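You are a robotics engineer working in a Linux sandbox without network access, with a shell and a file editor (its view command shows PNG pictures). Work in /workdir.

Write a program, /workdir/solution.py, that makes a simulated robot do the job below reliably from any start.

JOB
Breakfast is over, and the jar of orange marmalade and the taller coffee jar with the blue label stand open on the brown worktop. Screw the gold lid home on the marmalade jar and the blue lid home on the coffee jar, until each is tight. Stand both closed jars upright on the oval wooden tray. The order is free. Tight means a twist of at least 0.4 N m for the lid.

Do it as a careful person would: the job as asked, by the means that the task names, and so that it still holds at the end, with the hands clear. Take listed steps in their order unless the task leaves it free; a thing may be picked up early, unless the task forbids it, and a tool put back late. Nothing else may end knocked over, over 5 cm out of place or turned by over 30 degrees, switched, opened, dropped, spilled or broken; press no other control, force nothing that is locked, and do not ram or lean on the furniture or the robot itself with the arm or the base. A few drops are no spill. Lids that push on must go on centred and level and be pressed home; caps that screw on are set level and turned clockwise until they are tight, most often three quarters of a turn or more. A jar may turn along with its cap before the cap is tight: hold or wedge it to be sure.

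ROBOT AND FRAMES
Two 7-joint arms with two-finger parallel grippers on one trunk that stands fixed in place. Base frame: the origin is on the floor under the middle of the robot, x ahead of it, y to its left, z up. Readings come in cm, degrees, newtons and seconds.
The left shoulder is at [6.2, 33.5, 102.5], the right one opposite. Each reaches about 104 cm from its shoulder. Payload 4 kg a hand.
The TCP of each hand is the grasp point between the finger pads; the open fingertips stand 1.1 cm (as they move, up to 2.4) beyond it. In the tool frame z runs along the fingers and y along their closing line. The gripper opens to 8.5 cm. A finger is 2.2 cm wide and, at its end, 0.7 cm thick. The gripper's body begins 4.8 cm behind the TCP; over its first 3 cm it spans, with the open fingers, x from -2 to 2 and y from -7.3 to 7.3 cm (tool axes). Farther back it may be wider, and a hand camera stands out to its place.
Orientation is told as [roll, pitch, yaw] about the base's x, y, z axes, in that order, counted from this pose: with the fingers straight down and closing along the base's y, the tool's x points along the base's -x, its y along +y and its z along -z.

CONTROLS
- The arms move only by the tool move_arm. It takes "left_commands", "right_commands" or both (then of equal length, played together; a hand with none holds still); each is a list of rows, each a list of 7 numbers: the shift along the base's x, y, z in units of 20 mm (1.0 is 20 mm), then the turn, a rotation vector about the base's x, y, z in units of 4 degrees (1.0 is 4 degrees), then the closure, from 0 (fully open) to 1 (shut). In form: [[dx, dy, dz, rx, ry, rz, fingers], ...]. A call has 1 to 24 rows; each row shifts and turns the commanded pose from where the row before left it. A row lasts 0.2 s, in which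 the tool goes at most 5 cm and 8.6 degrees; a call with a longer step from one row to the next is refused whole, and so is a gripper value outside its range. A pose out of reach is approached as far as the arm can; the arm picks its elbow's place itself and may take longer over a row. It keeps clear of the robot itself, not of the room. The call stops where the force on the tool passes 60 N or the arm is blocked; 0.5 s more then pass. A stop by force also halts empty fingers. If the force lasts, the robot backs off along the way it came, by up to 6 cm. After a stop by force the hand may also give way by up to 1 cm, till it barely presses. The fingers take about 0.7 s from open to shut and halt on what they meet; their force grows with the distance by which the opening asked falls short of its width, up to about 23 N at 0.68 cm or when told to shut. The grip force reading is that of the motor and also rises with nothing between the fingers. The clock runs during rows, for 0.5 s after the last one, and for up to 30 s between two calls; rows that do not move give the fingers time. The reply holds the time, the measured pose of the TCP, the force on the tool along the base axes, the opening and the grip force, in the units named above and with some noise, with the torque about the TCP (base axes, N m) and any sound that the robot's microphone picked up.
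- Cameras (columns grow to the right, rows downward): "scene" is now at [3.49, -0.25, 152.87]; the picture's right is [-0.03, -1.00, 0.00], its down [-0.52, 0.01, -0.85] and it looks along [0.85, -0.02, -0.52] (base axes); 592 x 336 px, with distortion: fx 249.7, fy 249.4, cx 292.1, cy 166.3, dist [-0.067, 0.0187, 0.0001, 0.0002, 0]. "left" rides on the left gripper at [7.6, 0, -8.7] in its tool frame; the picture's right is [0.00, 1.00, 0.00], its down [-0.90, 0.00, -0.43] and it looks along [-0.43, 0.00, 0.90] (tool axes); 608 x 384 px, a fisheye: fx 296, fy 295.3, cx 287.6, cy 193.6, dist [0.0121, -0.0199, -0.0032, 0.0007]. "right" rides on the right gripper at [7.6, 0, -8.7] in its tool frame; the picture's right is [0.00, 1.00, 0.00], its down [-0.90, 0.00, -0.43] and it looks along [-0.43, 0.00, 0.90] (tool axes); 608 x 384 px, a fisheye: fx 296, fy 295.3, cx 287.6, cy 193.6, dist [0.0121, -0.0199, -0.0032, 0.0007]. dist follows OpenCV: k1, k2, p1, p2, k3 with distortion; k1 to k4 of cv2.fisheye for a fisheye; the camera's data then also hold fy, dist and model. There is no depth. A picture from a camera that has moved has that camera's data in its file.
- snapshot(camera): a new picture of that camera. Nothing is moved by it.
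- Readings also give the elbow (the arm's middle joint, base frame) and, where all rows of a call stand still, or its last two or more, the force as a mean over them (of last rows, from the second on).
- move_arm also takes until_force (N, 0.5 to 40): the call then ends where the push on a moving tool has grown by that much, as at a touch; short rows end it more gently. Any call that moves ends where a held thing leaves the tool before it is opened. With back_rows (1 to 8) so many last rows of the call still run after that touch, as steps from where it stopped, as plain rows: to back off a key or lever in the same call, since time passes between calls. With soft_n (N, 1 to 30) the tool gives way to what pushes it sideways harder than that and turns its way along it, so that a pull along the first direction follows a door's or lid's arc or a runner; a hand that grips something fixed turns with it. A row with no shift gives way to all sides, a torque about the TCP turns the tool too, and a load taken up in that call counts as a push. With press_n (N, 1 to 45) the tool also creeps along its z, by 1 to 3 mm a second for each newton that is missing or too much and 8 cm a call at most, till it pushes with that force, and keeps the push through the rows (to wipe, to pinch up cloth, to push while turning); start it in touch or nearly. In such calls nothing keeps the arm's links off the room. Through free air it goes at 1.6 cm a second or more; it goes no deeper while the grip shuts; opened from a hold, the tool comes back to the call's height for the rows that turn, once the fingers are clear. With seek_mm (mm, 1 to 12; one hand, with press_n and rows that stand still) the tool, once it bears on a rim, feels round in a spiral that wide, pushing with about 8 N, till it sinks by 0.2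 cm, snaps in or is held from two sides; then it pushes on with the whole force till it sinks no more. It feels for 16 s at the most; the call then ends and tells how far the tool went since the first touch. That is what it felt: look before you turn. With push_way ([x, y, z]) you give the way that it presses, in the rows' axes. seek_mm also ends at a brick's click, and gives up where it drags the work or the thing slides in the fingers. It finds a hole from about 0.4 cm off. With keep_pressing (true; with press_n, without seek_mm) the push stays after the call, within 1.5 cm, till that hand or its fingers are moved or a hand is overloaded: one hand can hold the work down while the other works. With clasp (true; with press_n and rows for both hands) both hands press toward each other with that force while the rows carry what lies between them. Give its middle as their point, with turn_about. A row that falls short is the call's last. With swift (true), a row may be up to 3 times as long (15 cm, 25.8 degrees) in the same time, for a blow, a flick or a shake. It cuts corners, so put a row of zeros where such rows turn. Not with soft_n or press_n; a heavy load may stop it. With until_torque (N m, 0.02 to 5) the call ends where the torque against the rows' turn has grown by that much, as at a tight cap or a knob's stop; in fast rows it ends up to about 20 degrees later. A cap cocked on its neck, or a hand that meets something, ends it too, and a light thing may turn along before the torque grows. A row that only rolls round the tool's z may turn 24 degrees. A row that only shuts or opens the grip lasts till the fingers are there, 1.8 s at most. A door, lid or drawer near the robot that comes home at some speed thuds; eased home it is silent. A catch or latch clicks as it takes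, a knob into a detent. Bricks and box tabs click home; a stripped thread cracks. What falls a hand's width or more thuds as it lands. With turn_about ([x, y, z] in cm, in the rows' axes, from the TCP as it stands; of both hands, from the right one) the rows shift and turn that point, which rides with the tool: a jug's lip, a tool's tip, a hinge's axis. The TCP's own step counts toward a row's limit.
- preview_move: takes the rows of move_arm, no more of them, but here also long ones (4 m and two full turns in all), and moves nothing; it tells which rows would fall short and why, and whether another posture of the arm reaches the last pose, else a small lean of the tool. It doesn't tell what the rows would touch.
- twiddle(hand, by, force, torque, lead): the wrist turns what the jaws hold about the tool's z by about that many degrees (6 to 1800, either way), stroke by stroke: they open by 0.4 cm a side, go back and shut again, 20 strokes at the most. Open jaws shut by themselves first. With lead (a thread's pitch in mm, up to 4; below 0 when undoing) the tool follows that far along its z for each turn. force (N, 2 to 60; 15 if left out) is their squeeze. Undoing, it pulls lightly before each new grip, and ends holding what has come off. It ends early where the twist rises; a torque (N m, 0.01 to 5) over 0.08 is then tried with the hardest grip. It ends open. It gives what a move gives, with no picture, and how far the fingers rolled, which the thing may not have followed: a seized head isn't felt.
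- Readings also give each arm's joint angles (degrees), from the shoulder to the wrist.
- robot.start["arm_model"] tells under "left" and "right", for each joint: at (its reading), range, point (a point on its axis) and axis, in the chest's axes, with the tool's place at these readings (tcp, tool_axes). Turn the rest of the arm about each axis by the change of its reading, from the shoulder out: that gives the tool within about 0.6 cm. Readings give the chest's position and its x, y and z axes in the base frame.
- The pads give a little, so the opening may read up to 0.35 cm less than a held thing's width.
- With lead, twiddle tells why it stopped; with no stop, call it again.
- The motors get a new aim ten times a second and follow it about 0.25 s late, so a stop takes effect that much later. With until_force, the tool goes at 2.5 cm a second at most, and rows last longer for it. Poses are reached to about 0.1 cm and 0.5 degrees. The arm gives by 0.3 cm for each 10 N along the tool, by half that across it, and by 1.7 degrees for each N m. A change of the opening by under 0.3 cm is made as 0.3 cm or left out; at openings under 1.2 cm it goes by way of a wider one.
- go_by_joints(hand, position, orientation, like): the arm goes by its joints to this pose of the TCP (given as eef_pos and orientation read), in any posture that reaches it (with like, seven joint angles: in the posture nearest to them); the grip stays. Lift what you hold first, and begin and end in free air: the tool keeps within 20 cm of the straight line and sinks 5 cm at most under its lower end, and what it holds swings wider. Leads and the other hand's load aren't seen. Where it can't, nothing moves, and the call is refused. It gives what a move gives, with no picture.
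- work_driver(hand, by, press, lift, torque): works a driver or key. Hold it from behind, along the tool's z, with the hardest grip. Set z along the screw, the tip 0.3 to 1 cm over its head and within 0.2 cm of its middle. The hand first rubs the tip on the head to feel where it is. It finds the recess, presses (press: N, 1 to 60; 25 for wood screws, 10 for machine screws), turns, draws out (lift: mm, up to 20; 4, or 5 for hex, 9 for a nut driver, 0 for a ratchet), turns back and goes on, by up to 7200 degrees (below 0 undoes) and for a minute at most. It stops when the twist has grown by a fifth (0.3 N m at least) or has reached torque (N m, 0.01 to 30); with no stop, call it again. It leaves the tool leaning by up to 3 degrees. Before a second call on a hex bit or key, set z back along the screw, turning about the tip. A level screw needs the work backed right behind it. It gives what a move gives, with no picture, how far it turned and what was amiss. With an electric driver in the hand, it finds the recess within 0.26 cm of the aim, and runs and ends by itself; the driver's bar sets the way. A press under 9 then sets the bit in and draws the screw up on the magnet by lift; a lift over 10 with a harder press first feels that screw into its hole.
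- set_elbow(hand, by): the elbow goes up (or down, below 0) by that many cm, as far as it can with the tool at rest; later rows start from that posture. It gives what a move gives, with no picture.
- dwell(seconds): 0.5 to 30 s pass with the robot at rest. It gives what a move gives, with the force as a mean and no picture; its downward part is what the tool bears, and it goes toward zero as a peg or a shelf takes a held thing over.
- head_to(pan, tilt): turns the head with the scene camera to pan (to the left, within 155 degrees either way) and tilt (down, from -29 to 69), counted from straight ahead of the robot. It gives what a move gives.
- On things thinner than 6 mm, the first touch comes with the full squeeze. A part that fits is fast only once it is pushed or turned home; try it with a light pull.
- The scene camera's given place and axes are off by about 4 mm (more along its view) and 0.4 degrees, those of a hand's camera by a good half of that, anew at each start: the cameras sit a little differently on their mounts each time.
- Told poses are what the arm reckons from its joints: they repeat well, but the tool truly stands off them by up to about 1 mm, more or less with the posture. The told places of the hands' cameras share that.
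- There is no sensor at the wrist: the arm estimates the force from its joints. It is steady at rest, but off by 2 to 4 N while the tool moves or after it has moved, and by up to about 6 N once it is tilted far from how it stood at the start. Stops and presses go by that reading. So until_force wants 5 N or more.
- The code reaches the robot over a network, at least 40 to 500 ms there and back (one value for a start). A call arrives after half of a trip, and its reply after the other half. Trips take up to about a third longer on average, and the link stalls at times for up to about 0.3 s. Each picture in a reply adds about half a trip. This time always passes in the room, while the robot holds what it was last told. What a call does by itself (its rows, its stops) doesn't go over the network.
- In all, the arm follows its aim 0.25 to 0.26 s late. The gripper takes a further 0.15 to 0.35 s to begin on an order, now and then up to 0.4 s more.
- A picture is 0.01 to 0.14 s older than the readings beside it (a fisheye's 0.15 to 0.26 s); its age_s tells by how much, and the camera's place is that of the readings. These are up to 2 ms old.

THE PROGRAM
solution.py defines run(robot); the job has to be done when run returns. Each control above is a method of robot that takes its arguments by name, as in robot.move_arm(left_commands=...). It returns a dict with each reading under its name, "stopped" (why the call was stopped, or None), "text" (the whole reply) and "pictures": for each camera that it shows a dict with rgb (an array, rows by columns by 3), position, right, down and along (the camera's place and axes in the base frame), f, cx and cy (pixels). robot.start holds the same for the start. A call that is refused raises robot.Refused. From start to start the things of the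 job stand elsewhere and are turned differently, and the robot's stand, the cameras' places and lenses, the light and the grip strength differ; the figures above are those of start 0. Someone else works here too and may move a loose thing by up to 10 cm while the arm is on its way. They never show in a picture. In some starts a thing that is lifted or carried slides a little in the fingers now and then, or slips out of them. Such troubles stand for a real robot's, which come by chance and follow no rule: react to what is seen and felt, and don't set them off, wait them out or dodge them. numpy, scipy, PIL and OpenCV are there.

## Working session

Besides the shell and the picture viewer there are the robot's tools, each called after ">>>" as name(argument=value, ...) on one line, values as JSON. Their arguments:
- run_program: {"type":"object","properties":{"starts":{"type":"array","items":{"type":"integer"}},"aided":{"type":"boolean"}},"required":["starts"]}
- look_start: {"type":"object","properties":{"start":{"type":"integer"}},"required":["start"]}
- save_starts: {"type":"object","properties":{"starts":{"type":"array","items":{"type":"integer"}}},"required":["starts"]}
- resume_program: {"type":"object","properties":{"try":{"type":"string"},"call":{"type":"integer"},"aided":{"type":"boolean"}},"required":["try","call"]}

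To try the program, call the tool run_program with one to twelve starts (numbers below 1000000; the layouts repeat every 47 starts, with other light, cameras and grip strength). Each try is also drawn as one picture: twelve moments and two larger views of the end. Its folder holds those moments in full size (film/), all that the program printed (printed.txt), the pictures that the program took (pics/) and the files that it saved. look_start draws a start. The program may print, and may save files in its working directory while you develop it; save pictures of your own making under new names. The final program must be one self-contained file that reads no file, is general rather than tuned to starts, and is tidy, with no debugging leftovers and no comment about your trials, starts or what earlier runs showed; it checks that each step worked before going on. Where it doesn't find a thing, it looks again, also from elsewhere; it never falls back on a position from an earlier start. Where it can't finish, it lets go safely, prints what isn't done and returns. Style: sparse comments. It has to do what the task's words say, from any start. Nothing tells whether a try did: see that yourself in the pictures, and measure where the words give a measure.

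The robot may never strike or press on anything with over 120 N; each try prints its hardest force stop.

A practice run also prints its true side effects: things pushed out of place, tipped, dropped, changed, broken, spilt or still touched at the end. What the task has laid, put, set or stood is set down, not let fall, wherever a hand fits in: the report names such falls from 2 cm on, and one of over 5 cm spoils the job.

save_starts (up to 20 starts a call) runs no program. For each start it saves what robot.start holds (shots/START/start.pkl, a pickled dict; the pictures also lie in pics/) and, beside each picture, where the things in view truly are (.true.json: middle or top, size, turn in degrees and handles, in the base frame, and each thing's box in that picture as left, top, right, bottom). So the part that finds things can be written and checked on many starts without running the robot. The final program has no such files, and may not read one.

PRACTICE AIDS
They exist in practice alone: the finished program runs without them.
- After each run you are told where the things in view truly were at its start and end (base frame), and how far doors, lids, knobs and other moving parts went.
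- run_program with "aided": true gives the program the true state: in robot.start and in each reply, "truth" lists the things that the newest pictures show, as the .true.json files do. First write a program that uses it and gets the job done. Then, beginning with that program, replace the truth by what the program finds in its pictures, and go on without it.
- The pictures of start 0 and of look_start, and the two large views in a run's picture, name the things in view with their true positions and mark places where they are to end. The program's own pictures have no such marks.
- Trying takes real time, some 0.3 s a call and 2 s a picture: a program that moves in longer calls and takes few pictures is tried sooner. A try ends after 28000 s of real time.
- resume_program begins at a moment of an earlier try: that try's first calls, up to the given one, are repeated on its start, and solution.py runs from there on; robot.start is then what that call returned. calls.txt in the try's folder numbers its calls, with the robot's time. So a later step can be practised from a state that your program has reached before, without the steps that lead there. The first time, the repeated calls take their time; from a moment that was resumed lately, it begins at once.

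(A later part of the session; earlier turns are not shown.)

View /workdir/dev/m.png

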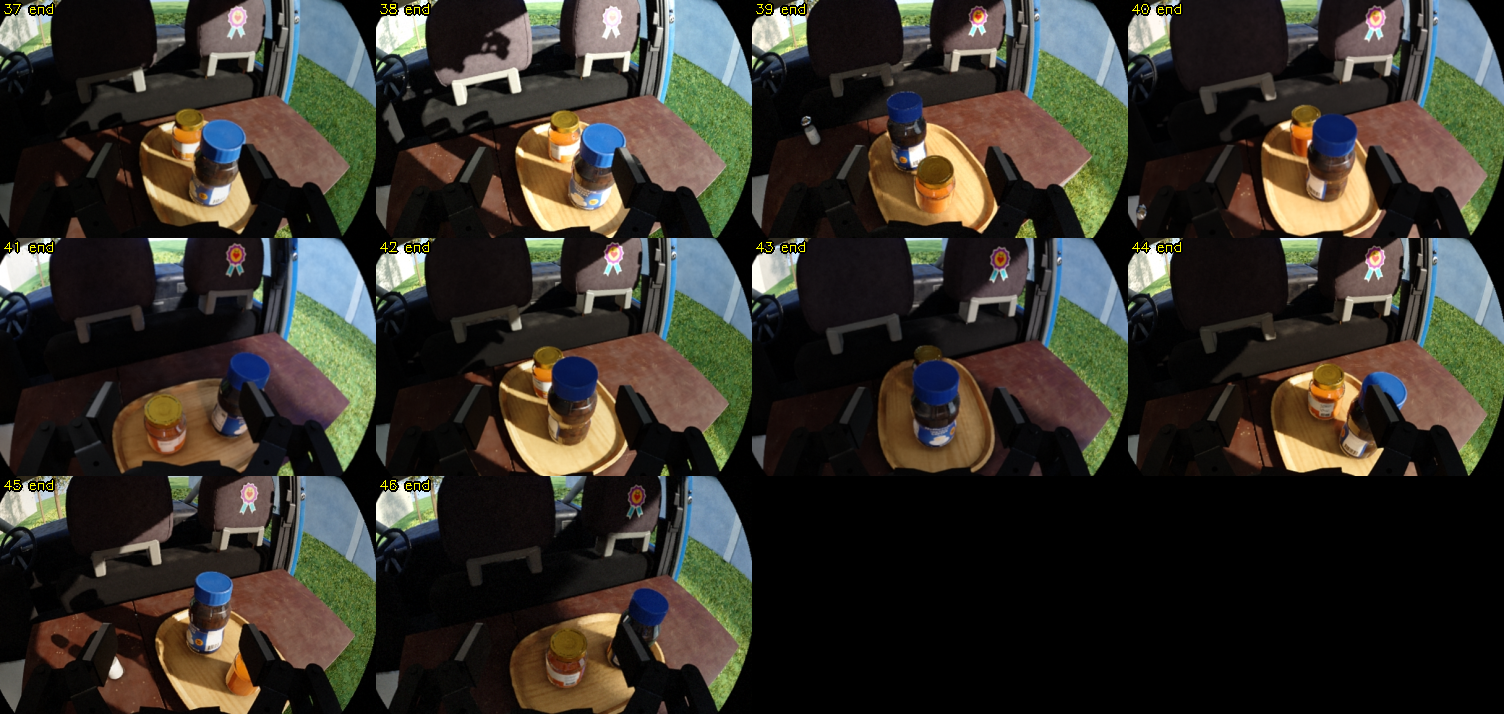

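View /workdir/runs/038_start38/film.png

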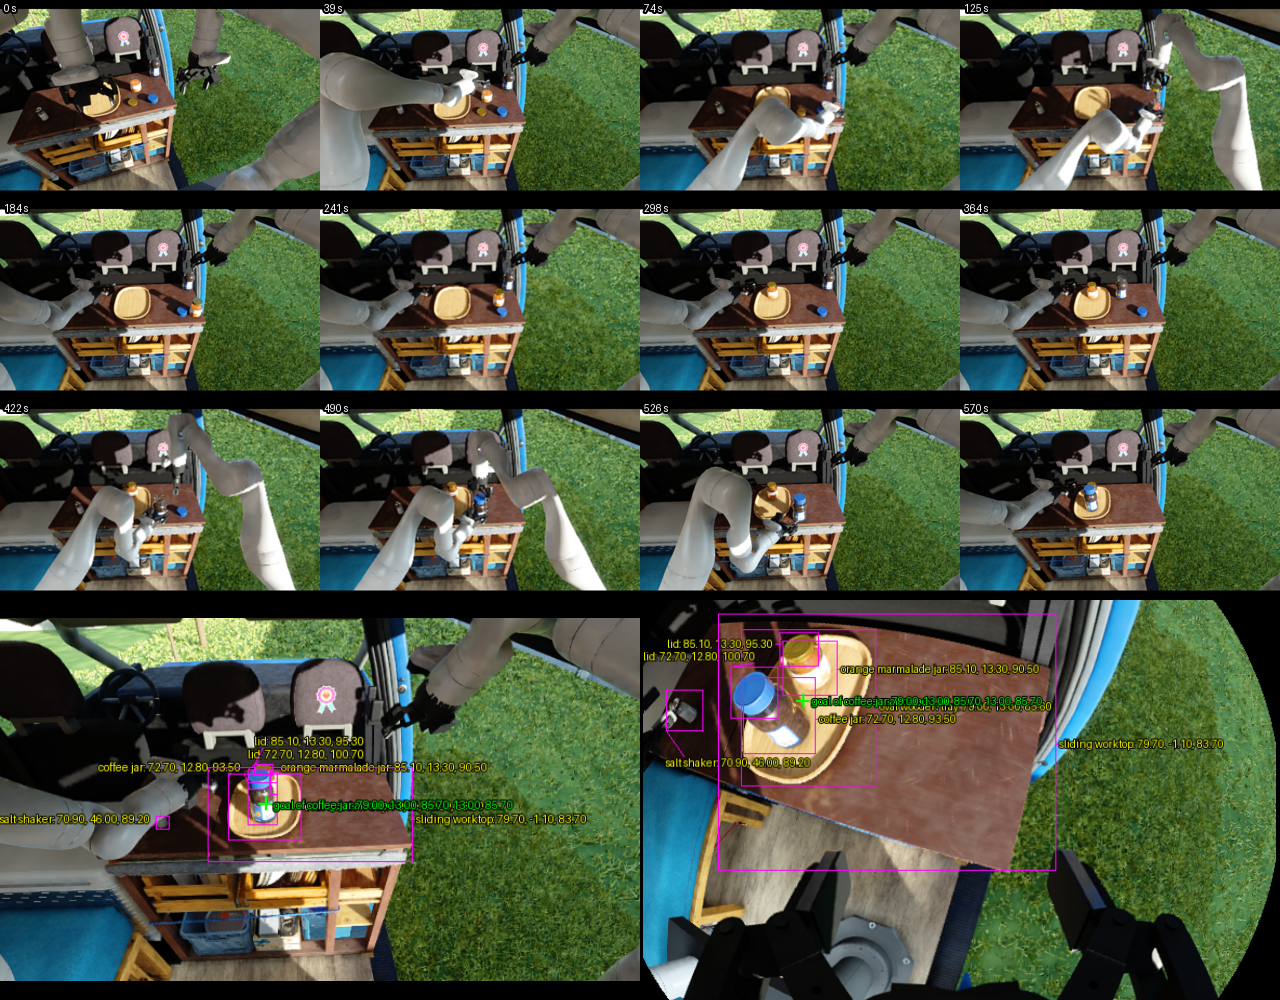

